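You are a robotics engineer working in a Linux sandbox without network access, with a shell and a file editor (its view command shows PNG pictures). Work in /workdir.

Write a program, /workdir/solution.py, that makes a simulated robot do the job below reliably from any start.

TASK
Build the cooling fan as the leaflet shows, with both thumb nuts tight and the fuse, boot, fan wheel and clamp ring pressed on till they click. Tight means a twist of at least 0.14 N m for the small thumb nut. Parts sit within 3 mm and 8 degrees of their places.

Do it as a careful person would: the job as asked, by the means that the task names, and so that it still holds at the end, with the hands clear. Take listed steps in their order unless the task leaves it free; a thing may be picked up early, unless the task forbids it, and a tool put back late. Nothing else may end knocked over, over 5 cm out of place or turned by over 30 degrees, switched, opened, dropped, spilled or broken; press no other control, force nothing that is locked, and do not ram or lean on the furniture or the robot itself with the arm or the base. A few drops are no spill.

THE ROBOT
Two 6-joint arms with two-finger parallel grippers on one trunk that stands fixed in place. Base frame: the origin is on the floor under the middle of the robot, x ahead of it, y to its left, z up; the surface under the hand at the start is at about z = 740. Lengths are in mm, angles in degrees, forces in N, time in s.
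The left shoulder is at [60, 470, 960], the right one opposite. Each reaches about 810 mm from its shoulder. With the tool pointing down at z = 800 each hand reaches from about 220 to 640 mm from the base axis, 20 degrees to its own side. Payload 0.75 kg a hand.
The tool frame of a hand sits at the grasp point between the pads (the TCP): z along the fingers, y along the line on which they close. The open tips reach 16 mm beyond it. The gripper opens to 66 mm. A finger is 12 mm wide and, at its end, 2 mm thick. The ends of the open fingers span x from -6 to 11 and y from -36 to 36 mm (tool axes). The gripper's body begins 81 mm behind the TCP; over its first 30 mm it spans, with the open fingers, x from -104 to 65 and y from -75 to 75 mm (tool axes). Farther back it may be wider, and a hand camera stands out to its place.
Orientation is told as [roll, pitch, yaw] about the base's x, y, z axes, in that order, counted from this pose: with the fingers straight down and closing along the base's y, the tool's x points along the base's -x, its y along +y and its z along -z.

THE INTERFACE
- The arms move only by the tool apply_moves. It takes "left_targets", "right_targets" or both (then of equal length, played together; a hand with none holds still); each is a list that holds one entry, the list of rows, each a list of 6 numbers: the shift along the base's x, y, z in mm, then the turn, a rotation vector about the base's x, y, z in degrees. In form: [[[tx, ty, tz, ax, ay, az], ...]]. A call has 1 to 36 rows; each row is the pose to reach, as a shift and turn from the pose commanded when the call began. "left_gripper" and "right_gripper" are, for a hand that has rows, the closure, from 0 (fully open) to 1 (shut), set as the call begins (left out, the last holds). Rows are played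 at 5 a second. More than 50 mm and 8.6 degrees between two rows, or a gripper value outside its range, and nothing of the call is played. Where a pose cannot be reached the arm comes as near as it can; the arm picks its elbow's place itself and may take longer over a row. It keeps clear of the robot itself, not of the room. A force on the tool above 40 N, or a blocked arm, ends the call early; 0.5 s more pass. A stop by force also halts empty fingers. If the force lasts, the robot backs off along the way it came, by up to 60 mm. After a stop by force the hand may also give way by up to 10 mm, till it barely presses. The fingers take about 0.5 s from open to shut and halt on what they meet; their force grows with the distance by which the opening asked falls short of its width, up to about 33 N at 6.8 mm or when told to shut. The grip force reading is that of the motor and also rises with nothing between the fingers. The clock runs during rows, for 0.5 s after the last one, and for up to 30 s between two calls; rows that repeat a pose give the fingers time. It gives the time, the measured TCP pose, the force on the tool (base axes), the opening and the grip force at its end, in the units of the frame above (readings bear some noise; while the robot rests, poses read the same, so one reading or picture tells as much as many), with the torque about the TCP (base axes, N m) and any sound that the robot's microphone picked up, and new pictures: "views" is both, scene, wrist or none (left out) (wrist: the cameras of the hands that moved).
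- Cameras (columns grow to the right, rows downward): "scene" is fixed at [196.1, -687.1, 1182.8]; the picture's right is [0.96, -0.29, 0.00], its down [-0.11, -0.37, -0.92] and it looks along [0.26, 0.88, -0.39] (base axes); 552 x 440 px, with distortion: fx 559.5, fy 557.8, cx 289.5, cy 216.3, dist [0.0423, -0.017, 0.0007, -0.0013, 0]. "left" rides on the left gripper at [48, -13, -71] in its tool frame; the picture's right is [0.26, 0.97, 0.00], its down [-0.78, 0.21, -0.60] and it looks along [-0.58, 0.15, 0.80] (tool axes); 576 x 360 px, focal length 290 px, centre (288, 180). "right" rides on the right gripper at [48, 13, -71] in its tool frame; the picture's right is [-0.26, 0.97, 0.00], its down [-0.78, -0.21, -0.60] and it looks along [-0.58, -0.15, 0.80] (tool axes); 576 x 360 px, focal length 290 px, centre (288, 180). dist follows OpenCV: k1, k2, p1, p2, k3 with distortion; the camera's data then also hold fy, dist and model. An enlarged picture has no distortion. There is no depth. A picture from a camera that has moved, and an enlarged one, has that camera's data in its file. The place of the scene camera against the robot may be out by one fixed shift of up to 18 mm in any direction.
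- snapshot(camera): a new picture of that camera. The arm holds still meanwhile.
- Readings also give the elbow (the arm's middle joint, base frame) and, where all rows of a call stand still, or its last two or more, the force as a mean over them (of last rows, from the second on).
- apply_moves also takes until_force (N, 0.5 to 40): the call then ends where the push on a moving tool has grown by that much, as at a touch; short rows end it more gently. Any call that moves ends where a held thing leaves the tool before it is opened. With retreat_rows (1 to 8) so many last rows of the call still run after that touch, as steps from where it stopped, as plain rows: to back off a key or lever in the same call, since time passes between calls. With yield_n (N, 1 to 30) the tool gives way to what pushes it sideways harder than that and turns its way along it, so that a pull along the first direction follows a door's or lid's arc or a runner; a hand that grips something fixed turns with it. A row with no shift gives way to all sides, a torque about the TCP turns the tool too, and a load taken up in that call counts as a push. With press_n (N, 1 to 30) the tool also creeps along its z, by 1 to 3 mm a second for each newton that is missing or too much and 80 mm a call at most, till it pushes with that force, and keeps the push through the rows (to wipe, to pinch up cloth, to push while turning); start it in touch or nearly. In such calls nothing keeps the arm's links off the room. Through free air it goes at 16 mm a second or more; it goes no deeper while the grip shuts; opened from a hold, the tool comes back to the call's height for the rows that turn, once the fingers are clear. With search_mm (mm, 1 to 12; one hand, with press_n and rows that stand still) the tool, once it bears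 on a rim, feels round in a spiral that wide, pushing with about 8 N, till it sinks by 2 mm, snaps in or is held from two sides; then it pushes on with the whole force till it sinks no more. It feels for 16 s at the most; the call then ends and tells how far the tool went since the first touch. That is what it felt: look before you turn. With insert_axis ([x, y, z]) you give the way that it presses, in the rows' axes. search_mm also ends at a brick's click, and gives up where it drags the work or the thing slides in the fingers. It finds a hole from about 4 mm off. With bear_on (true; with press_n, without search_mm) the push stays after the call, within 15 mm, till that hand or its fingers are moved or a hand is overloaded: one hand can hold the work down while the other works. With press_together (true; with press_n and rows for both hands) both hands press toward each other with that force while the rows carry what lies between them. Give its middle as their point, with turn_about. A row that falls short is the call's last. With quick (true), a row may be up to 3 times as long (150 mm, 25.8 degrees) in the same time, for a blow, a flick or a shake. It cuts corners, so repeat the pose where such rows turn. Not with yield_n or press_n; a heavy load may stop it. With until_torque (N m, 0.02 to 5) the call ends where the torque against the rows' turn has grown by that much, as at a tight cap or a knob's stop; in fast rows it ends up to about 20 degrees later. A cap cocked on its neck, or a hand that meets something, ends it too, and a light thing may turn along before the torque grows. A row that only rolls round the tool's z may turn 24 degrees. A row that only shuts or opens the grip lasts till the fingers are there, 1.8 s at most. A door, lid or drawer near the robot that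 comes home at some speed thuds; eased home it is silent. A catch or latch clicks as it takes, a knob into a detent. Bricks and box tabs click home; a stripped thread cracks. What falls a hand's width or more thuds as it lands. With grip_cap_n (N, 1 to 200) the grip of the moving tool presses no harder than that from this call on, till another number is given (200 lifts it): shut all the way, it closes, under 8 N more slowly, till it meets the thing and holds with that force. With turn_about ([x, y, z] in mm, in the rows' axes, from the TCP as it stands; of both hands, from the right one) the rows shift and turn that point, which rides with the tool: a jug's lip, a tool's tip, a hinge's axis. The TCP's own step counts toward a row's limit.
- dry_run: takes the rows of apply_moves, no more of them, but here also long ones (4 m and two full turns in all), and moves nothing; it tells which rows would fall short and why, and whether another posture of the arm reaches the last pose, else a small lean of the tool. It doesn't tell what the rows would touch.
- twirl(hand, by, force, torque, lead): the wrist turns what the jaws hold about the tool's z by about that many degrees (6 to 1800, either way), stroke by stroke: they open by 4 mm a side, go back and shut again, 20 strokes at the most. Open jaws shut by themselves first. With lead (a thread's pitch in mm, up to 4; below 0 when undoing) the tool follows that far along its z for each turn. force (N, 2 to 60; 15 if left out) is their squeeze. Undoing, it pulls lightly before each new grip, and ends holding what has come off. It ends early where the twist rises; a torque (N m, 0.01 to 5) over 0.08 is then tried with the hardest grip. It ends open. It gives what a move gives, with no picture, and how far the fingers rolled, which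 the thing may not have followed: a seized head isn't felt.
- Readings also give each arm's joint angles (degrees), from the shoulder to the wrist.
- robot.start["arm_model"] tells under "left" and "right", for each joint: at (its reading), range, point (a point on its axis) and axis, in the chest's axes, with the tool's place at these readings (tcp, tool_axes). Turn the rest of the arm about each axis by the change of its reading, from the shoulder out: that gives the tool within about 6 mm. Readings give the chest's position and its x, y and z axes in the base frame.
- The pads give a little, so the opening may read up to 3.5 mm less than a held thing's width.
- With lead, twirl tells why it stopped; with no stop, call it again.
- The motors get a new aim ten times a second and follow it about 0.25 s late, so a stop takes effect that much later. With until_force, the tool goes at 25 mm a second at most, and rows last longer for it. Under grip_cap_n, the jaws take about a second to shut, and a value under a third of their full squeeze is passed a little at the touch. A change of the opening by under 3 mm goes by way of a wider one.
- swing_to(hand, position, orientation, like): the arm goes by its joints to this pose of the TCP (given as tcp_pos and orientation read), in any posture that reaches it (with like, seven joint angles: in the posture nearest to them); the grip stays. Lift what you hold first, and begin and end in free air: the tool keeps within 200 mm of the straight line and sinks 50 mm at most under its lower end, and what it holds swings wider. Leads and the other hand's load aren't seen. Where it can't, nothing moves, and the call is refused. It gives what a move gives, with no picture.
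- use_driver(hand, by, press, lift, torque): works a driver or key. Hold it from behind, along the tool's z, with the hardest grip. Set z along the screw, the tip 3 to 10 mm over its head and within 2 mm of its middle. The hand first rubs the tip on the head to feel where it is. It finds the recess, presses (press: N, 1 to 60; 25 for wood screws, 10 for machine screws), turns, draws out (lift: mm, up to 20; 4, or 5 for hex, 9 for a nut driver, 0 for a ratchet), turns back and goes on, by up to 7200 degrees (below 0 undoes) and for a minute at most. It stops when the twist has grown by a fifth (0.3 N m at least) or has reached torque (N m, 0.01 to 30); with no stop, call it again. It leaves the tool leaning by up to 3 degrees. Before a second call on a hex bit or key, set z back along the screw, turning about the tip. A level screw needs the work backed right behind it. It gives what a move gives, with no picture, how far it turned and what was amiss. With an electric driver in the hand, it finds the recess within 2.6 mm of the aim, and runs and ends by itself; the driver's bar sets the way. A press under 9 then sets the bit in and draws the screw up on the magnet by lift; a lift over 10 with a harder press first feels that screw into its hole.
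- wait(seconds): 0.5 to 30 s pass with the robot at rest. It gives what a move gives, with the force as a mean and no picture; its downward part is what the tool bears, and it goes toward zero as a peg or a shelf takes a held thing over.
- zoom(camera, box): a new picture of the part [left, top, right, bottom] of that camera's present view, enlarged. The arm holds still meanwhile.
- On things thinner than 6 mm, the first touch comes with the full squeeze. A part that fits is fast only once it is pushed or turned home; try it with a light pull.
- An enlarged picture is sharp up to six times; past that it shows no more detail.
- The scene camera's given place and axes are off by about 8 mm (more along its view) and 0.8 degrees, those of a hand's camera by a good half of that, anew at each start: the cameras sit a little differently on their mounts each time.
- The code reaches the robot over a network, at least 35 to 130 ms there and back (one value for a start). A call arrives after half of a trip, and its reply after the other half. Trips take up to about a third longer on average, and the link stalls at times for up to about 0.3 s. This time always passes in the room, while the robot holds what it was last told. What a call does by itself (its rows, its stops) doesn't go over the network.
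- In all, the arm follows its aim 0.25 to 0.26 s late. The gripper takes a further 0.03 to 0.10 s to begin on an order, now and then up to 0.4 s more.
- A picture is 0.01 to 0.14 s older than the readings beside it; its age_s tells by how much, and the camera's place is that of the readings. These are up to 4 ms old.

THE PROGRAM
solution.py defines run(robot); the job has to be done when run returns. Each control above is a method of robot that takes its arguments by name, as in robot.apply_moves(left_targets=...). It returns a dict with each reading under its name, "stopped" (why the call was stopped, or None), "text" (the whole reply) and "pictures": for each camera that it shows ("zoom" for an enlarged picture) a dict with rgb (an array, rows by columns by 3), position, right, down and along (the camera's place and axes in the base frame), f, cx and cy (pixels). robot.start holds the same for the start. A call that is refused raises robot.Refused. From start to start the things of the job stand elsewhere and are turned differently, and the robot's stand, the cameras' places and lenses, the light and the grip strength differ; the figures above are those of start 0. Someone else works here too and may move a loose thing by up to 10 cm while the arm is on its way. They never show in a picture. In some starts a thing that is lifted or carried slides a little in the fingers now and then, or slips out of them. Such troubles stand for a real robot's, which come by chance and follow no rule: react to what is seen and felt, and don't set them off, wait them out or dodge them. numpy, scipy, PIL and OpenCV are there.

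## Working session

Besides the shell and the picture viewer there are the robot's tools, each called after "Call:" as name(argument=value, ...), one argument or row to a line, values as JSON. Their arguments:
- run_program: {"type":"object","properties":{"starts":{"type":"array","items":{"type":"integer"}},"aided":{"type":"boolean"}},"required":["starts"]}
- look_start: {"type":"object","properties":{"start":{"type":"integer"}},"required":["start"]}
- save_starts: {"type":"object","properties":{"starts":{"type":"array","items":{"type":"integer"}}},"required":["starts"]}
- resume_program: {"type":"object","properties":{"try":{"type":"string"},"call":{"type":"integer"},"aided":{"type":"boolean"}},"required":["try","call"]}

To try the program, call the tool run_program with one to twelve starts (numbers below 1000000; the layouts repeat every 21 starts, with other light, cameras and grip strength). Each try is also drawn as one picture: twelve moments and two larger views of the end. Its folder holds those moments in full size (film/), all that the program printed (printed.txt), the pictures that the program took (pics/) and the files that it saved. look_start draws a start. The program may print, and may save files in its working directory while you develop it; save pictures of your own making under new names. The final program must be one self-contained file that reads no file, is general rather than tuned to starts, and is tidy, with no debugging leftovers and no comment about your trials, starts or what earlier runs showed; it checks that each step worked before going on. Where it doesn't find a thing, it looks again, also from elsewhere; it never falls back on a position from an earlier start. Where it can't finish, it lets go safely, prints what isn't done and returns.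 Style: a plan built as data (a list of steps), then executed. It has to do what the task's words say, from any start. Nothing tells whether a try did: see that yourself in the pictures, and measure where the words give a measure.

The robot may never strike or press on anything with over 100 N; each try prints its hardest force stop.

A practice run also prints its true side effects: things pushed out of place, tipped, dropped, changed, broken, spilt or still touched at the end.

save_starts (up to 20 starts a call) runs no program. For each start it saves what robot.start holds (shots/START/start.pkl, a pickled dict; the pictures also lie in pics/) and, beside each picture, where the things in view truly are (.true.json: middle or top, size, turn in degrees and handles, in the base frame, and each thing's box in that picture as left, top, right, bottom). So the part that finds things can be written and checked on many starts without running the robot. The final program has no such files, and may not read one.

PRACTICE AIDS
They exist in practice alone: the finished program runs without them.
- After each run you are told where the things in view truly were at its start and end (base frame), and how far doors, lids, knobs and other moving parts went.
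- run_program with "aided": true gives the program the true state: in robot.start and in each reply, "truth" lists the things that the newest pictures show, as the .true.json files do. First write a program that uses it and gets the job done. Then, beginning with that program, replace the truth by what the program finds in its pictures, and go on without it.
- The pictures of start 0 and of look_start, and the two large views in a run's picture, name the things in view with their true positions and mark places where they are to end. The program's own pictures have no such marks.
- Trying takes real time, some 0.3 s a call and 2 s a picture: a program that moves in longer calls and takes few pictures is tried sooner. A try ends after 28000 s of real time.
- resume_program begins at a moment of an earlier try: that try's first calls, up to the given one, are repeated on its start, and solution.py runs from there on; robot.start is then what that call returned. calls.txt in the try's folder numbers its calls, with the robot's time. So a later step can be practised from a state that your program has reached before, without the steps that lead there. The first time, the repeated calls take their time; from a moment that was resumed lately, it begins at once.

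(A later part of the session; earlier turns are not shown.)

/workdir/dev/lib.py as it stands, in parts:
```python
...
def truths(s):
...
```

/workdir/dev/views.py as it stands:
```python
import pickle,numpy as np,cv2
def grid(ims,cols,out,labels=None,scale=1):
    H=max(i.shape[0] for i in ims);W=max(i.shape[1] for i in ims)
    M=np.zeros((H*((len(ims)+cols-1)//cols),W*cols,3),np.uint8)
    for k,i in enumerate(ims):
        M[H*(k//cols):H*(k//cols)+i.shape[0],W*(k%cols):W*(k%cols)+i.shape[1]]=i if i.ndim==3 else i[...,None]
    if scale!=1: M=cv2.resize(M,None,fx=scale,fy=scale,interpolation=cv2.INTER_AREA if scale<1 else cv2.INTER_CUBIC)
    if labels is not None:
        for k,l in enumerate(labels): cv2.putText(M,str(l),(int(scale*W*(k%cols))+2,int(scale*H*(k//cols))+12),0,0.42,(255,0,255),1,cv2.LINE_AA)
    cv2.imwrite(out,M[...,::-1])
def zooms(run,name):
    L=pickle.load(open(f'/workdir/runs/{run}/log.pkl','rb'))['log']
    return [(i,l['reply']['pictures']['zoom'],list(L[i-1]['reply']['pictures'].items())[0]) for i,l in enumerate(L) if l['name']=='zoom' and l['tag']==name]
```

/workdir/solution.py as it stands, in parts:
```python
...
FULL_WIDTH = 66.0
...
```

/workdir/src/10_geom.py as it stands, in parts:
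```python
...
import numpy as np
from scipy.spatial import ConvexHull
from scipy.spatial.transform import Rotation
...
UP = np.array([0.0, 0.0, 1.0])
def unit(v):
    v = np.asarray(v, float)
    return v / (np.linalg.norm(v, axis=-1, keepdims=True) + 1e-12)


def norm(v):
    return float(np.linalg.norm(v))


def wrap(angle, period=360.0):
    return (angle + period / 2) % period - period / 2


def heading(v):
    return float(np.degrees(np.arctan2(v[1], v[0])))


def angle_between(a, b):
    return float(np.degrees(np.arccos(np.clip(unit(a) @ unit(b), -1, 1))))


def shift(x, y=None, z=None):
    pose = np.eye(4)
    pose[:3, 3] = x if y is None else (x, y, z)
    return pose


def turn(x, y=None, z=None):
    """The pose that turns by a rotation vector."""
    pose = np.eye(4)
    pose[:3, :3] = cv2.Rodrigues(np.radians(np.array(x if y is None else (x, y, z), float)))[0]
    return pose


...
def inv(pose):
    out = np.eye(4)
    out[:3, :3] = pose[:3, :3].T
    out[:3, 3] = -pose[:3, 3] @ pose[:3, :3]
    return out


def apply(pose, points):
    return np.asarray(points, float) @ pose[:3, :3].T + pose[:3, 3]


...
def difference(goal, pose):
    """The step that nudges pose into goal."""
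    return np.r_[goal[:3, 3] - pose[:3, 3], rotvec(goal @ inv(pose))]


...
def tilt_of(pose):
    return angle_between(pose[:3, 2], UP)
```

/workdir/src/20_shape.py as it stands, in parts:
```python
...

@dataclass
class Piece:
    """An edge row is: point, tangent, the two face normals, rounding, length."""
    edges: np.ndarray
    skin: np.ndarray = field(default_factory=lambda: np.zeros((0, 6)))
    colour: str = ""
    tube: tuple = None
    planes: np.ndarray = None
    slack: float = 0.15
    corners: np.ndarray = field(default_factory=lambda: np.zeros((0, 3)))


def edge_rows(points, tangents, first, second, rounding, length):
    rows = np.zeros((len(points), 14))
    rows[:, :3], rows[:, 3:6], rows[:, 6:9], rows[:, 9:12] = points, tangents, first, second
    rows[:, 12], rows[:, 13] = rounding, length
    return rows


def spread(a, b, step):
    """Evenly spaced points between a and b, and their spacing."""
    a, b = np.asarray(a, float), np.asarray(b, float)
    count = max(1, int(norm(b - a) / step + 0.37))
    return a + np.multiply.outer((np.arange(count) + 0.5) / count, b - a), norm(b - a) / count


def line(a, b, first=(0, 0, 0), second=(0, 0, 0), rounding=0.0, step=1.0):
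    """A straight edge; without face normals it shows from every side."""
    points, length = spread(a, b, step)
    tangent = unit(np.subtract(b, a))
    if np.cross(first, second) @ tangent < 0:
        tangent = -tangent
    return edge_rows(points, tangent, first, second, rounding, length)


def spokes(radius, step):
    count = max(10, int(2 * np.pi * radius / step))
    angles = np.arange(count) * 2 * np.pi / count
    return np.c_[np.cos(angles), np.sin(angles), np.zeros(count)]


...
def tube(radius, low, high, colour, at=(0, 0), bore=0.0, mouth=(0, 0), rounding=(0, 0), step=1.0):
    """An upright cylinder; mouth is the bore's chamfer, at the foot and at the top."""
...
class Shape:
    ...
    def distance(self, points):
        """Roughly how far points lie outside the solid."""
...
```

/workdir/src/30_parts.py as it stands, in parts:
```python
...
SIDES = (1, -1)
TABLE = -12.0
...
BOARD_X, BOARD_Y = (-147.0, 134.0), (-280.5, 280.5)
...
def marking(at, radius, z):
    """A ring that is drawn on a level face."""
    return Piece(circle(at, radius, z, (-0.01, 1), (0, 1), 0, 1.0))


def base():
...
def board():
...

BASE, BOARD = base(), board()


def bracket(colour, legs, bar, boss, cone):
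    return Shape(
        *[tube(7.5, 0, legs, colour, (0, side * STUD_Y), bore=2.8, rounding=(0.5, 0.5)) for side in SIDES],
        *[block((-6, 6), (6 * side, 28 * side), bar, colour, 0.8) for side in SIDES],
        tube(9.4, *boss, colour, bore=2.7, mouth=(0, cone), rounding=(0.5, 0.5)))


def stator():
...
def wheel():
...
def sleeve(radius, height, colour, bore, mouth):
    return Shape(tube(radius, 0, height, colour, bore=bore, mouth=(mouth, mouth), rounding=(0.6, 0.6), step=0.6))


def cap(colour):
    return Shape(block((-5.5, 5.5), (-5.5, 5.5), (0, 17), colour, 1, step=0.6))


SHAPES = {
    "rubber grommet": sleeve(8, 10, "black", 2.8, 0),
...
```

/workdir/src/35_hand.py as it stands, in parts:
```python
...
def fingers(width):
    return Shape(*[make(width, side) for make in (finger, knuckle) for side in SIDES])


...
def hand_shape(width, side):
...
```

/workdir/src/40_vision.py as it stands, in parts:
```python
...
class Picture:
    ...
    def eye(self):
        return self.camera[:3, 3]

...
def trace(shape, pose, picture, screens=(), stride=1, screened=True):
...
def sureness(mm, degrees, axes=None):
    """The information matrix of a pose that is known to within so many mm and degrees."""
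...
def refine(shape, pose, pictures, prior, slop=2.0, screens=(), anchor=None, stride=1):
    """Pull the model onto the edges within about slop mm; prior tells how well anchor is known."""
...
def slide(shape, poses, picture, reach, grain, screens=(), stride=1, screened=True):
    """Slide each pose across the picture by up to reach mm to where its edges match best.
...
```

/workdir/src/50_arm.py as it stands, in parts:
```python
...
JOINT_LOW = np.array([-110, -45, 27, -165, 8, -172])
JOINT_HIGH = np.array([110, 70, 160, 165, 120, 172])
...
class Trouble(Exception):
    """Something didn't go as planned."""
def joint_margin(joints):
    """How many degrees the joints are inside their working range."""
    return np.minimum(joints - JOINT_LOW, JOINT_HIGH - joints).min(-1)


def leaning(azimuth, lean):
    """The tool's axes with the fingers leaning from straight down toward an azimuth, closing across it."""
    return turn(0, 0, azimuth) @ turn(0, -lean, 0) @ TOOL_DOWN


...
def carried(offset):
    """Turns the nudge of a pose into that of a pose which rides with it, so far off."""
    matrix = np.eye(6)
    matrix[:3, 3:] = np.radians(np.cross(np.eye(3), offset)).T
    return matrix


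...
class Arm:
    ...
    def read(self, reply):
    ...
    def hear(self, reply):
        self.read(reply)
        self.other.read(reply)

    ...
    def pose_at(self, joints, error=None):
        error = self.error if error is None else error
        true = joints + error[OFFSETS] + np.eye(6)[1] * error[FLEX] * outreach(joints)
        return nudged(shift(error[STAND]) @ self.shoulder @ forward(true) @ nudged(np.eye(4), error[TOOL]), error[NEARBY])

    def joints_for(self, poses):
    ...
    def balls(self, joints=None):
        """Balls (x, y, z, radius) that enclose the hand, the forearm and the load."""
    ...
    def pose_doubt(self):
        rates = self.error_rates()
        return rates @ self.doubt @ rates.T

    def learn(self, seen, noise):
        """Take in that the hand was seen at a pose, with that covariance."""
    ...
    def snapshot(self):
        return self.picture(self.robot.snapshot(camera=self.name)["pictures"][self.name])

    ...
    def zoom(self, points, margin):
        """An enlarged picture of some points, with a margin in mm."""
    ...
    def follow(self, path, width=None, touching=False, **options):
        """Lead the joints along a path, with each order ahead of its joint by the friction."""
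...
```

View /tmp/a.png

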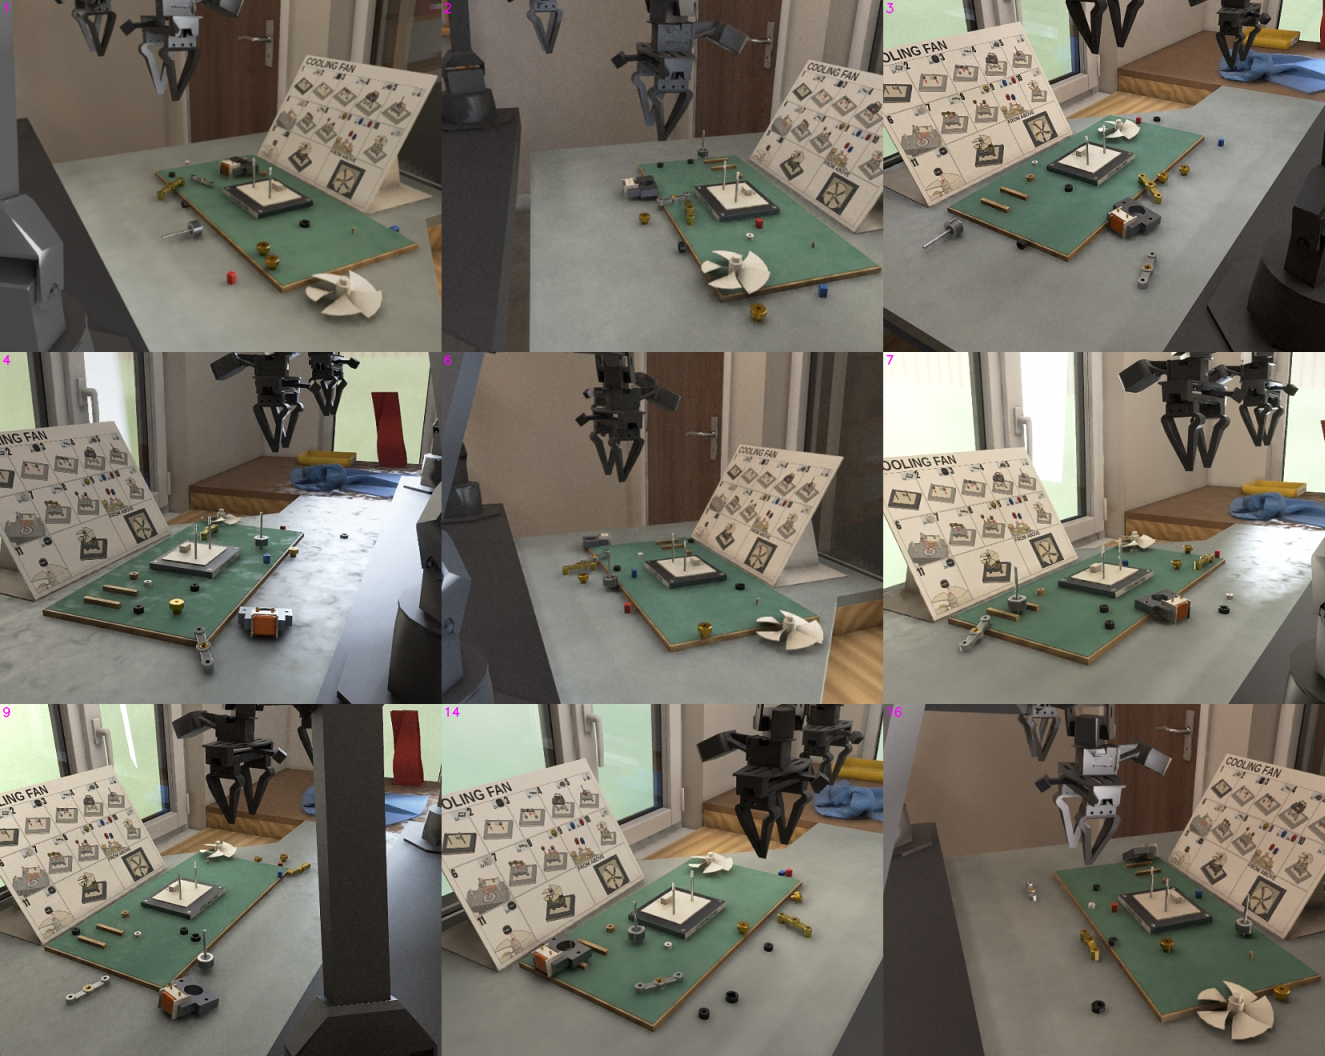

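```bash
cd /workdir; python - <<'EOF'
p='src/30_parts.py'; s=open(p).read()
a=s.index('SHAPES = {')
s=s[:a]+'''@dataclass
class Pinch:
    """A place where the fingers can take a part, coming from one of some azimuths."""
    point: tuple
    width: float
    azimuths: tuple = (0,)
    cost: float = 0.0
    depth: float = 0.0


@dataclass(eq=False)
class Kind:
    """A kind of part. It looks the same in so many spins about its axis, and can lie at these tilts."""
    name: str
    shape: Shape
    spins: int
    tilts: tuple
    pinches: list
    reversible: bool = False

    @functools.cached_property
    def flips(self):
        return [np.eye(4), shift(2 * self.shape.middle[2] * UP) @ turn(0, 180, 0)][:1 + self.reversible]

    @functools.cached_property
    def twins(self):
        return np.array([flip @ turn(0, 0, 360 * k / self.spins) for flip in self.flips for k in range(self.spins)])

    def twin(self, pose, like):
        """Of the poses in which the part looks the same, the one that is turned most like another."""
        pose = min((pose @ flip for flip in self.flips), key=lambda twin: angle_between(twin[:3, 2], like[:3, 2]))
        between = pose[:3, :3].T @ like[:3, :3]
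        spin = heading((between[0, 0] + between[1, 1], between[1, 0] - between[0, 1]))
        return pose @ turn(0, 0, spin if self.spins == ROUND else spin - wrap(spin, 360 / self.spins))

    def lying(self, spot, yaw, tilt):
        """The pose of the part as it rests with its middle over a spot."""
        pose = turn(0, 0, yaw) @ turn(0, tilt, 0) @ shift(-self.shape.middle)
        return shift(*spot[:2], ground(np.array(spot)) - apply(pose, self.shape.cloud)[:, 2].min()) @ pose


def ground(points, margin=0.0):
    """The height of the board or the table under some points."""
    x, y = points[..., 0], points[..., 1]
    return np.where((x > BOARD_X[0] - margin) & (x < BOARD_X[1] + margin) & (abs(y) < BOARD_Y[1] + margin), 0.0, TABLE)


def boss_pinches(height):
    return [Pinch((0, 0, height), 18.8, {90 - skew, 90 + skew}, skew / 15) for skew in (0, 10, 20)]


ROUND = 24
GROMMET = Kind("grommet", sleeve(8, 10, "black", 2.8, 0), ROUND, (0, 90), [Pinch((0, 0, 6.5), 16)], True)
COLLAR = Kind("collar", sleeve(6.4, 8, "white", 2.8, 0), ROUND, (0, 90), [Pinch((0, 0, 5.7), 12.8)], True)
RING = Kind("clamp ring", sleeve(9.8, 9, "black", 5.9, 1.0), ROUND, (0, 90), [Pinch((0, 0, 6.2), 19.6)], True)
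SILVER = Kind("silver bracket", bracket("steel", 12, (0, 8), (0, 10.5), 3.1), 2, (0, 90, 180), boss_pinches(6.7))
GOLD = Kind("gold bracket", bracket("gold", 18, (10, 18), (10, 21), 0), 2, (0, 90, 180), boss_pinches(16))
FUSE = Kind("fuse", cap("red"), 4, (0, 90, 180), [Pinch((0, 0, 11.5), 11)])
BOOT = Kind("boot", cap("blue"), 4, (0, 90, 180), [Pinch((0, 0, 11.5), 11)])
WHEEL = Kind("fan wheel", wheel(), 5, (0,), [Pinch((0, 0, 25), 18, range(0, 72, 12))])
STATOR = Kind("stator", stator(), 1, (11,), [
    Pinch((25.5, 0, 22.3), 38, (0, 180)), *[Pinch((0, side * 36.5, 11), 40, (90, -90), 3.0) for side in SIDES]])
ROTOR = Kind("rotor", Shape(tube(15, 10.4, 26.8, "iron", rounding=(0.8, 0.8)), marking((0, 0), 8.9, 26.8),
                            tube(2.4, 0, 82, "steel", rounding=(0.6, 0.6))),
             ROUND, (0, 90), [Pinch((0, 0, 40), 4.8, depth=2), Pinch((0, 0, 70), 4.8, depth=2)])
NUT = Kind("thumb nut", Shape(tube(11, 8.8, 18.7, "brass", bore=2.9, rounding=(0.8, 0.8), step=0.8),
                              tube(6.5, 0, 10, "brass", bore=2.9, mouth=(1.2, 0), rounding=(0.5, 0), step=0.8)),
           ROUND, (0, 64, 90, 180), [Pinch((0, 0, 14.8), 22)])
KIT = {GROMMET: 2, SILVER: 1, STATOR: 1, ROTOR: 1, COLLAR: 1, GOLD: 1, NUT: 2, FUSE: 1, BOOT: 1, WHEEL: 1, RING: 1}

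'''
s=s.replace("BASE, BOARD = base(), board()\n","BASE, BOARD = base(), board()\nLANDMARKS = Shape(*BASE.pieces, *BOARD.pieces)\n")
open(p,'w').write(s)
EOF
cat > src/60_world.py <<'EOF'

# ---------------------------------------------------------------------------
# What the robot knows of the bench
# ---------------------------------------------------------------------------

@dataclass(eq=False)
class Part:
    kind: Kind
    pose: np.ndarray
    fitted: bool = False

    @property
    def shape(self):
        return self.kind.shape

    @property
    def middle(self):
        return apply(self.pose, self.shape.middle)

    @property
    def cloud(self):
        return apply(self.pose, self.shape.cloud)


def ball_gap(first, second):
    apart = np.linalg.norm(first[:, None, :3] - second[None, :, :3], axis=2)
    return (apart - first[:, None, 3] - second[None, :, 3]).min()


def leaflet_gap(points):
    """How far points are in front of the leaflet, which stands behind the board and leans back."""
    return np.maximum(0.9 * (BOARD_X[1] + 10 + 0.45 * points[:, 2] - points[:, 0]), abs(points[:, 1] - 90) - 290).min()


class World:
    def __init__(self, robot):
        self.robot = robot
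        self.arms = left, right = Arm(robot, "left"), Arm(robot, "right")
        left.other, right.other = right, left
        self.parts = []
        self.place_kit(shift(550, 0, 752))

    def place_kit(self, pose):
        """Take the kit's frame to be at this pose of the robot's base frame."""
        self.robot_base = inv(pose)
        for arm in self.arms:
            arm.shoulder = self.robot_base @ arm.stand

    def pause(self, seconds=0.5):
        self.arms[0].hear(self.robot.wait(seconds=seconds))
        for arm in self.arms:
            if arm.part:
                arm.part.pose = arm.pose @ arm.held

    def resting(self, but=None):
        return [part for part in self.parts if part is not but and all(part is not arm.part for arm in self.arms)]

    def obstacles(self, but=None):
        return np.vstack([LANDMARKS.cloud[LANDMARKS.cloud[:, 2] > -1], *[part.cloud for part in self.resting(but)]])

    def screens(self, viewer, but=None):
        """The solids, beside its own fingers, that may hide something from an arm's camera."""
        return [(viewer.other.shape(), viewer.other.pose), *[(part.shape, part.pose) for part in self.parts if part is not but]]

    def look(self, arm, *closeups):
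        """Take a wide picture and some enlarged ones, and see from the kit in them where the hand is."""
        self.pause()
        pictures = [arm.snapshot(), *[arm.zoom(points, margin) for points, margin in closeups]]
        self.take_bearings(arm, pictures)
        return pictures

    def take_bearings(self, arm, pictures):
        before, screens, pose = arm.pose, self.screens(arm), np.eye(4)
        to_kit, to_hand = carried(-before[:3, 3]), carried(before[:3, 3])
        doubt = to_kit @ (arm.pose_doubt() + np.linalg.inv(sureness(0.5, 0.15))) @ to_kit.T
        spread = float(np.sqrt(np.trace(doubt[:3, :3])))
        drawn = trace(LANDMARKS, pose, pictures[0], screens)
        if drawn.spans.sum() < 500:
            return None
        if spread > 4:
            pose = slide(LANDMARKS, [pose], pictures[0], 2 * spread, 2.5, screens)[0][1]
            pose = refine(LANDMARKS, pose, pictures[:1], np.linalg.inv(4 * doubt), 5, screens, np.eye(4)).pose
        fit = refine(LANDMARKS, pose, pictures, np.linalg.inv(9 * doubt), np.clip(spread, 2, 4), screens, np.eye(4))
        if fit.score < 0.35:
            return None
        arm.learn(inv(fit.pose) @ before, 4 * to_hand @ np.linalg.inv(fit.information) @ to_hand.T + np.linalg.inv(sureness(0.1, 0.06)))
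        for picture in pictures:
            picture.camera, picture.screens = inv(fit.pose) @ picture.camera, [(shape, inv(fit.pose) @ at) for shape, at in picture.screens]
        return fit


def gap(shape, pose, cloud):
    """How far a solid is from the ground and from some points."""
    own = apply(pose, shape.cloud)
    local = apply(inv(pose), cloud)
    near = local[np.linalg.norm(local - shape.middle, axis=1) < shape.radius + 20]
    return (own[:, 2] - ground(own, 1.0)).min(), min(shape.distance(near).min(initial=20.0), leaflet_gap(own) + 10)


# ---------------------------------------------------------------------------
# Going through free air
# ---------------------------------------------------------------------------

def home(arm):
    return np.array([-8 * arm.side, -25, 118, 0, 70, 0], float)


def joint_path(corners, stride):
    """Joint angles along the way through some corners, starting and ending slowly."""
    corners = np.array(corners)
    marks = np.r_[0, np.cumsum(np.linalg.norm(np.diff(corners, axis=0) * (9, 7, 6, 3.5, 5, 3.5), axis=1) + 1e-6)]
    share = np.linspace(0, 1, int(1.4 * marks[-1] / stride) + 4)[1:]
    eased = share - 0.7 * np.sin(2 * np.pi * share) / (2 * np.pi)
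    return np.array([np.interp(eased * marks[-1], marks, angles) for angles in corners.T]).T


def raised(arm, joints, height):
    pose = arm.pose_at(joints)
    return np.clip(arm.joints_for(shift(0, 0, max(height - pose[2, 3], 0)) @ pose), JOINT_LOW, JOINT_HIGH)


def room_at(arm, joints, width, cloud):
    pose = arm.pose_at(joints)
    return min(*gap(arm.shape(width), pose, cloud), *(gap(arm.part.shape, pose @ arm.held, cloud) if arm.part else ()))


def route(world, arm, goal, width):
    """A way to some joint angles that keeps clear of the things on the bench."""
    cloud, start, ways = world.obstacles()[::3], arm.joints, []
    ends = [(arm.pose_at(joints)[:3, 3], room_at(arm, joints, width, cloud)) for joints in (start, goal)]
    for height, back in ((-99, 0), (90, 0), (135, 0), (175, 0), (220, 0), (220, 0.5), (260, 0.9)):
        up, down = raised(arm, start, height), raised(arm, goal, height)
        middle = (up + down) / 2
        middle[1:3] += back * (home(arm) - middle)[1:3]
        corners, spare = [start, up, middle, down, goal], 0
        for joints in joint_path(corners, 22):
            wanted = min(18, *[room - 2 + 0.3 * norm(arm.pose_at(joints)[:2, 3] - end[:2]) for end, room in ends])
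            spare = min(spare, room_at(arm, joints, width, cloud) - wanted)
            if spare < -12:
                break
        ways.append((spare, corners))
        if spare >= 0:
            break
    spare, corners = max(ways, key=lambda way: way[0])
    if spare < -12:
        raise Trouble(f"the {arm.name} arm has no free way")
    return joint_path(corners, 42)


def make_room(world, arm, path):
    """Send the other arm home if it is near any of these joint angles."""
    if min(ball_gap(arm.balls(joints), arm.other.balls()) for joints in path) < 15:
        arm.other.follow(route(world, arm.other, home(arm.other), arm.other.width))


def travel(world, arm, goal, width=None):
    path = route(world, arm, goal, max(arm.width, width or 0))
    make_room(world, arm, path)
    arm.follow(path, width)

EOF
cat > src/65_plan.py <<'EOF'

# ---------------------------------------------------------------------------
# Choosing arms and holds, with stops on the table where a part has to be turned or handed over
# ---------------------------------------------------------------------------

HOVER = 42.0
STOP_COST = 9.0


@dataclass
class Hold:
    """The pose of the tool in a part's frame."""
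    pose: np.ndarray
    pinch: Pinch


@dataclass
class Move:
    """An arm takes a part at start and leaves it at end, which is its seat or a stop on the way."""
    arm: Arm
    hold: Hold
    start: np.ndarray
    end: np.ndarray
    opening: float
    is_last: bool


@functools.lru_cache(maxsize=None)
def holds_of(kind):
    return [Hold(shift(pinch.point) @ leaning(azimuth, lean) @ shift(0, 0, pinch.depth) @ inv(PADS), pinch)
            for pinch in kind.pinches for azimuth in pinch.azimuths for lean in range(-175, 181, 5)]


def backed(tool, distance):
    """Tool poses drawn back, halfway between straight up and along the fingers."""
    tool = np.array(tool)
    tool[..., :3, 3] += unit(UP - tool[..., :3, 2]) * distance
    return tool


def posture_cost(arm, tools):
    """How awkward tool poses are for an arm; infinite where they are out of its range."""
    joints = arm.joints_for(tools)
    margin = joint_margin(joints)
    cost = (np.maximum(18 - margin, 0) / 9) ** 2 + (np.maximum(55 - joints[..., 2], 0) / 18) ** 2
    cost += (joints[..., 3] / 90) ** 2 + (joints[..., 5] / 150) ** 2
    lean = np.degrees(np.arccos(np.clip(-tools[..., 2, 2], -1, 1)))
    cost += (lean / 42) ** 3 + (np.degrees(tools[..., 2, 1]) / 15) ** 2
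    return np.where(margin > 2, cost, np.inf)


def crowding(room):
    return np.inf if room < 0.3 else max(4 - room, 0) ** 2 / 2


def hand_gaps(arm, width, tools, cloud):
    return np.min([gap(arm.shape(min(width, FULL_WIDTH)), tool, cloud) for tool in tools], 0)


@functools.lru_cache(maxsize=None)
def hold_cost(kind, index, side):
    """What speaks against a hold, wherever the part is."""
    hold = holds_of(kind)[index]
    cloud = apply(inv(hold.pose), kind.shape.cloud)
    if hand_shape(hold.pinch.width + 0.6, side).distance(cloud).min() < 0.1:
        return np.inf
    return hold.pinch.cost + crowding(hand_shape(hold.pinch.width + 9, side).distance(cloud).min() + 2.5)


def table_cost(arm, kind, hold, pose, cloud):
    """The cost of taking or leaving a part that rests at a pose, and the opening to do it with."""
    tools = [backed(pose @ hold.pose, distance) for distance in (0, 5, 12, 25, HOVER)]
    options = []
    for spare in (14, 8):
        floor, room = hand_gaps(arm, hold.pinch.width + spare, tools, cloud)
        own = hand_gaps(arm, hold.pinch.width + spare, tools[1:3], apply(pose, kind.shape.cloud))[1]
        body = apply(tools[0], arm.shape().cloud[arm.shape().cloud[:, 2] < -30])
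        room = min(room, own + 1, floor + 3, (body[:, 2] - ground(body, 5)).min() - 4)
        options.append((crowding(room) + (14 - spare) / 4, hold.pinch.width + spare))
        if options[0][0] < 1.5:
            break
    return min(options)


def seat_cost(arm, hold, seat, rise, cloud):
    """The cost of lowering a part by rise mm to its seat, letting go and drawing back."""
    tool = seat @ hold.pose
    down = [shift(0, 0, z) @ tool for z in np.linspace(0, rise + 5, int(rise / 8) + 2)]
    away = [backed(tool, distance) for distance in (0, 6, 14, 26, HOVER)]
    return crowding(min(*hand_gaps(arm, hold.pinch.width, down, cloud), *hand_gaps(arm, hold.pinch.width + 4, away, cloud) + 1) + 1)


def stops(world, part):
    """Poses on free spots of the bench in which a part may be put down."""
    kind = part.kind
    others = world.obstacles(part)
    others = others[others[:, 2] > ground(others) + 1][::4, :2]
    spots = np.array([(x, y) for x in range(-300, 81, 20) for y in range(-380, 381, 20)], float)
    ahead, aside = apply(inv(world.robot_base), np.c_[spots, spots[:, 0] * 0])[:, :2].T
    level = ground(spots, kind.shape.radius + 12) == ground(spots, -kind.shape.radius - 12)
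    free = cKDTree(others).query(spots)[0] - kind.shape.radius
    merit = np.where(level & (free > 12) & (ahead > 230), 2 * np.minimum(free, 60), -1e6)
    chosen = {int(np.argmax(merit - np.hypot(ahead - x, aside - y))) for x, y in ((310, 0), (400, 0), (380, 200), (380, -200))}
    tilts = [tilt for tilt in kind.tilts if (kind, tilt) not in ((ROTOR, 0), (NUT, 90))]
    return [kind.lying(spots[index], yaw, tilt) for index in sorted(chosen) if merit[index] > 0 for tilt in tilts
            for yaw in range(0, 360 // (kind.spins if tilt % 180 == 0 else 1), 30)]


def plan_move(world, part, seat, rise, shun=()):
    """The first move of the cheapest way to bring a part to its seat."""
    kind, holds = part.kind, holds_of(part.kind)
    level = turn(0, 0, heading(part.pose[:3, 2])) @ turn(0, tilt_of(part.pose), 0)
    places = np.array([kind.twin(part.pose, level), seat, *stops(world, part)])
    grips = kind.twins[:, None] @ np.array([hold.pose for hold in holds])
    cloud = world.obstacles(part)

    # The cost of each (place, arm, hold, twin) by reach alone; room is checked once it is on the cheapest way.
    costs = np.full((len(places), 2, len(holds), len(kind.twins)), np.inf, np.float32)
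    for index, place in enumerate(places):
        tools = (place @ grips).swapaxes(0, 1)
        likely = (tools[..., 2, 2] < (-0.25 if index == 1 else -0.55)) & (abs(tools[..., 2, 1]) < (0.75 if index == 0 else 0.25))
        tools = tools[likely]
        above = shift(0, 0, rise + 15) @ tools if index == 1 else backed(tools, HOVER)
        for number, arm in enumerate(world.arms):
            costs[index, number][likely] = np.maximum(posture_cost(arm, tools), posture_cost(arm, above))
    cheapest, openings = costs.min(3).reshape(len(places), -1), {}

    def check(index, number, hold, twin):
        arm, pose, opening = world.arms[number], places[index] @ kind.twins[twin], 0
        cost = hold_cost(kind, hold, arm.side)
        if np.isinf(cost):
            costs[:, number, hold] = np.inf
        elif index == 1:
            cost += seat_cost(arm, holds[hold], pose, rise, cloud)
        else:
            extra, opening = table_cost(arm, kind, holds[hold], pose, cloud)
            tool = pose @ holds[hold].pose
            cost = cost / 2 + extra + sum(4 for failed in shun if index == 0 and norm(difference(tool, failed)) < 20)
        costs[index, number, hold, twin] += cost
        cheapest[:, number * len(holds) + hold] = costs[:, number, hold].min(1)
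        openings[index, number, hold, twin] = opening

    for _ in range(3000):
        way = cheapest_way(cheapest)
        if not way:
            break
        keys = [(index, *divmod(choice, len(holds))) for index, choice in way]
        keys = [(*key, int(costs[key].argmin())) for key in keys]
        unchecked = [key for key in keys if key not in openings]
        if not unchecked:
            start, end = (places[index] @ kind.twins[twin] for index, _, _, twin in keys[:2])
            return Move(world.arms[keys[0][1]], holds[keys[0][2]], start, end, openings[keys[0]], len(keys) == 2)
        for key in unchecked:
            check(*key)
    raise Trouble(f"there is no way to take the {kind.name}")


def cheapest_way(costs):
    """The (place, choice) pairs of up to three moves from place 0 to place 1, by costs[place, choice]."""
    reached = np.where(np.arange(len(costs)) == 0, 0, np.inf)
    trail, best, way = [], np.inf, []
    for _ in range(3):
        carrying = reached[:, None] + costs
        leaving = carrying.min(0) + costs
        trail.append((carrying.argmin(0), leaving.argmin(1)))
        reached = leaving.min(1) + STOP_COST
        if reached[1] < best:
            best, way, place = reached[1], [], 1
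            for sources, choices in trail[::-1]:
                choice = int(choices[place])
                way = [(int(sources[choice]), choice), (place, choice), *way]
                place = way[0][0]
        reached[:2] = np.inf
        if best < reached.min() + STOP_COST:
            break
    return way

EOF
sed -i 's/from scipy.spatial import ConvexHull/from scipy.spatial import ConvexHull, cKDTree/' src/10_geom.py
cat > dev/truth.py <<'EOF'

NAMES={"rubber grommet":GROMMET,"silver bearing bracket":SILVER,"motor stator":STATOR,"motor rotor":ROTOR,"nylon collar":COLLAR,"gold bearing bracket":GOLD,"small thumb nut":NUT,"red thermal fuse":FUSE,"blue terminal boot":BOOT,"fan wheel":WHEEL,"clamp ring":RING}
def true_kit(T):
    F=[t for t in T if t['name']=='fan bracket'][0]['centre']; return shift(F[0],F[1],752)
def true_parts(T):
    K=inv(true_kit(T)); out=[]
    for t in T:
        k=NAMES.get(t['name'])
        if not k: continue
        yaw=t['yaw']+(90 if k in(SILVER,GOLD,STATOR) else 0); tilt=t['tilt'] if t['tilt']>50 or k is STATOR else 0
        out.append(Part(k,K@shift(t['centre'])@turn(0,0,yaw)@turn(0,min(tilt,15) if k is STATOR else tilt,0)@shift(-k.shape.middle)))
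    return out
EOF
cat >> dev/lib.py <<'EOF'
exec(open('/workdir/dev/truth.py').read())
SHAPES={n:k.shape for n,k in NAMES.items()}
class FakeRobot:
    def __init__(s,start=0): s.start=pickle.load(open(f'/workdir/shots/{start}/start.pkl','rb'))
def fakeworld(layout):
    w=World(FakeRobot(layout)); T=truths(layout); w.place_kit(true_kit(T)); w.parts=true_parts(T)
    for a in w.arms: a.joints=home(a)
    return w
EOF
cd dev; python - <<EOF
from lib import *
S=[(GROMMET,(-12,32,18),67),(GROMMET,(-12,-32,18),67),(SILVER,(-12,0,28),57),(STATOR,(-12,0,40),45),(ROTOR,(-12,0,29.5),30),(COLLAR,(-12,0,56.4),55),(GOLD,(-12,0,56),46),(NUT,(-12,32,74),11),(NUT,(-12,-32,74),11),(FUSE,(26,11,64),7),(BOOT,(26,-11,64),7),(WHEEL,(-12,0,95),18),(RING,(-12,0,125),11)]
for L in (0,2):
  w=fakeworld(L)
  for k,at,rise in S:
    p=[p for p in w.parts if p.kind is k and not p.fitted][0]; t=time.time()
    try:
      for n in range(4):
        m=plan_move(w,p,shift(at),rise); a,b=m.start@m.hold.pose,m.end@m.hold.pose
        print(L,k.name,p.middle.round(),m.arm.name,m.hold.pinch.point,'az %d lean %d'%(heading(a[:3,2]),180-tilt_of(a)),'->',m.end[:3,3].round(),'az %d lean %d'%(heading(b[:3,2]),180-tilt_of(b)),m.arm.joints_for(b).round(),m.opening,'%.1fs'%(time.time()-t))
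        p.pose=m.end
        if m.is_last: break
    except Trouble as e: print(L,e,time.time()-t)
    p.pose=shift(at); p.fitted=True
EOF
```

```text
0 grommet [-171.  265.   -7.] left (0, 0, 6.5) az -14 lean 0 -> [-12.  32.  18.] az -30 lean 0 [-37.  52.  59.  -0.  69.  -7.] 30 0.5s
0 grommet [-239.  262.   -7.] left (0, 0, 6.5) az 149 lean 15 -> [-12. -32.  18.] az -90 lean 15 [ -37.   53.   60.  -14.   59. -121.] 30 0.5s
0 silver bracket [-108.  157.    6.] left (0, 0, 6.7) az 46 lean 5 -> [-12.   0.  28.] az -90 lean 5 [-38.  53.  56.  -4.  68.  53.] 32.8 0.3s
0 stator [ 58. 308.  13.] left (25.5, 0, 22.3) az -33 lean 0 -> [-12.   0.  40.] az 0 lean 15 [-41.  48.  60.  11.  61. -46.] 52 0.2s
0 rotor [107.  92.  41.] left (0, 0, 70) az -30 lean 15 -> [-12.   0.  30.] az -45 lean 15 [-39.  39.  71.  -2.  56.   7.] 18.8 0.2s
0 collar [-25. 324.  -8.] left (0, 0, 5.7) az 0 lean 5 -> [-12.   0.  56.] az -45 lean 5 [-39.  49.  57.  -1.  69.   6.] 26.8 1.5s
0 gold bracket [-106.  -13.   10.] left (0, 0, 16) az -105 lean 10 -> [-12.   0.  56.] az -90 lean 10 [-37.  47.  59.  -9.  68.  56.] 32.8 0.8s
0 thumb nut [-186. -259.   -3.] left (0, 0, 14.8) az -59 lean 30 -> [-12.  32.  74.] az -30 lean 30 [-38.  29.  95.   9.  27. -15.] 36 0.5s
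0 thumb nut [  75. -165.    9.] right (0, 0, 14.8) az 29 lean 40 -> [-12. -32.  74.] az 44 lean 40 [53. 55. 50. -9. 36. 13.] 36 0.2s
0 fuse [-108. -338.   -4.] right (0, 0, 11.5) az 74 lean 5 -> [-120. -120.    0.] az 29 lean 5 [55. 53. 59. -2. 63. 26.] 25 0.3s
0 fuse [-120. -120.    8.] left (0, 0, 11.5) az -60 lean 15 -> [26. 11. 64.] az 0 lean 15 [-39.  48.  58.  11.  63. -43.] 25 0.7s
0 there is no way to take the boot 0.27326011657714844
0 fan wheel [  -1. -303.    9.] right (0, 0, 25) az -44 lean 50 -> [-12.   0.  95.] az 59 lean 50 [ 51.  54.  50.  16.  27. -20.] 32 0.2s
0 clamp ring [-212. -115.   -8.] left (0, 0, 6.2) az -59 lean 10 -> [-12.   0. 125.] az -45 lean 10 [-39.  41.  60.  -1.  69.   6.] 33.6 0.3s
2 grommet [-12. 249.   5.] left (0, 0, 6.5) az -75 lean 45 -> [-12.  32.  18.] az -45 lean 45 [-41.  63.  48.  -8.  24.  10.] 30 0.2s
2 grommet [-95. 244.   5.] left (0, 0, 6.5) az -30 lean 5 -> [-260.   40.  -12.] az -59 lean 5 [-58.  52.  66.  -0.  57.   2.] 30 0.5s
2 grommet [-260.   40.   -7.] right (0, 0, 6.5) az 29 lean 30 -> [-12. -32.  18.] az 45 lean 30 [ 35.  59.  51.   8.  41. -15.] 30 0.7s
2 silver bracket [-121.   42.    6.] right (0, 0, 6.7) az 1 lean 45 -> [-12.   0.  28.] az 79 lean 45 [ 29.  66.  41.  46.  51. 105.] 32.8 0.4s
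2 stator [-178.  121.   10.] left (25.5, 0, 22.3) az 175 lean 7 -> [-316.   51.    6.] az -149 lean 1 [-60.  45.  74.  -1.  61.  91.] 52 0.6s
2 stator [-300.   60.   14.] right (0, -36.5, 11) az 130 lean 46 -> [-12.   0.  40.] az 90 lean 45 [24. 67. 36. 46. 64. 97.] 54 0.9s
2 rotor [ 42. 302.  29.] left (0, 0, 70) az 29 lean 50 -> [-12.   0.  30.] az -45 lean 50 [-43.  61.  42.  -3.  28.   4.] 18.8 0.2s
2 collar [ -35. -144.    4.] right (0, 0, 5.7) az 0 lean 35 -> [-12.   0.  56.] az 29 lean 35 [40. 57. 49. -9. 40. 16.] 26.8 1.2s
2 gold bracket [-111.  -31.   10.] right (0, 0, 16) az 64 lean 45 -> [-12.   0.  56.] az 79 lean 45 [ 29.  63.  42.  44.  53. 109.] 32.8 0.4s
2 thumb nut [-111. -325.   -3.] right (0, 0, 14.8) az 104 lean 45 -> [-12.  32.  74.] az 15 lean 45 [  47.   58.   47.  -35.   40. -128.] 36 0.4s
2 thumb nut [-198.  -15.   -3.] right (0, 0, 14.8) az 75 lean 30 -> [-12. -32.  74.] az 29 lean 30 [38. 53. 50. -5. 48. 10.] 36 0.2s
2 there is no way to take the fuse 0.1606454849243164
2 there is no way to take the boot 0.5064809322357178
2 fan wheel [-110. -245.   20.] right (0, 0, 25) az 107 lean 35 -> [-12.   0.  95.] az 36 lean 35 [39. 53. 46. -2. 46.  4.] 32 0.1s
2 clamp ring [-159. -132.   -3.] right (0, 0, 6.2) az -49 lean 21 -> [-12.   0. 125.] az 0 lean 75 [ 52.  55.  63. -94.  50. 114.] 33.6 5.6s
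```

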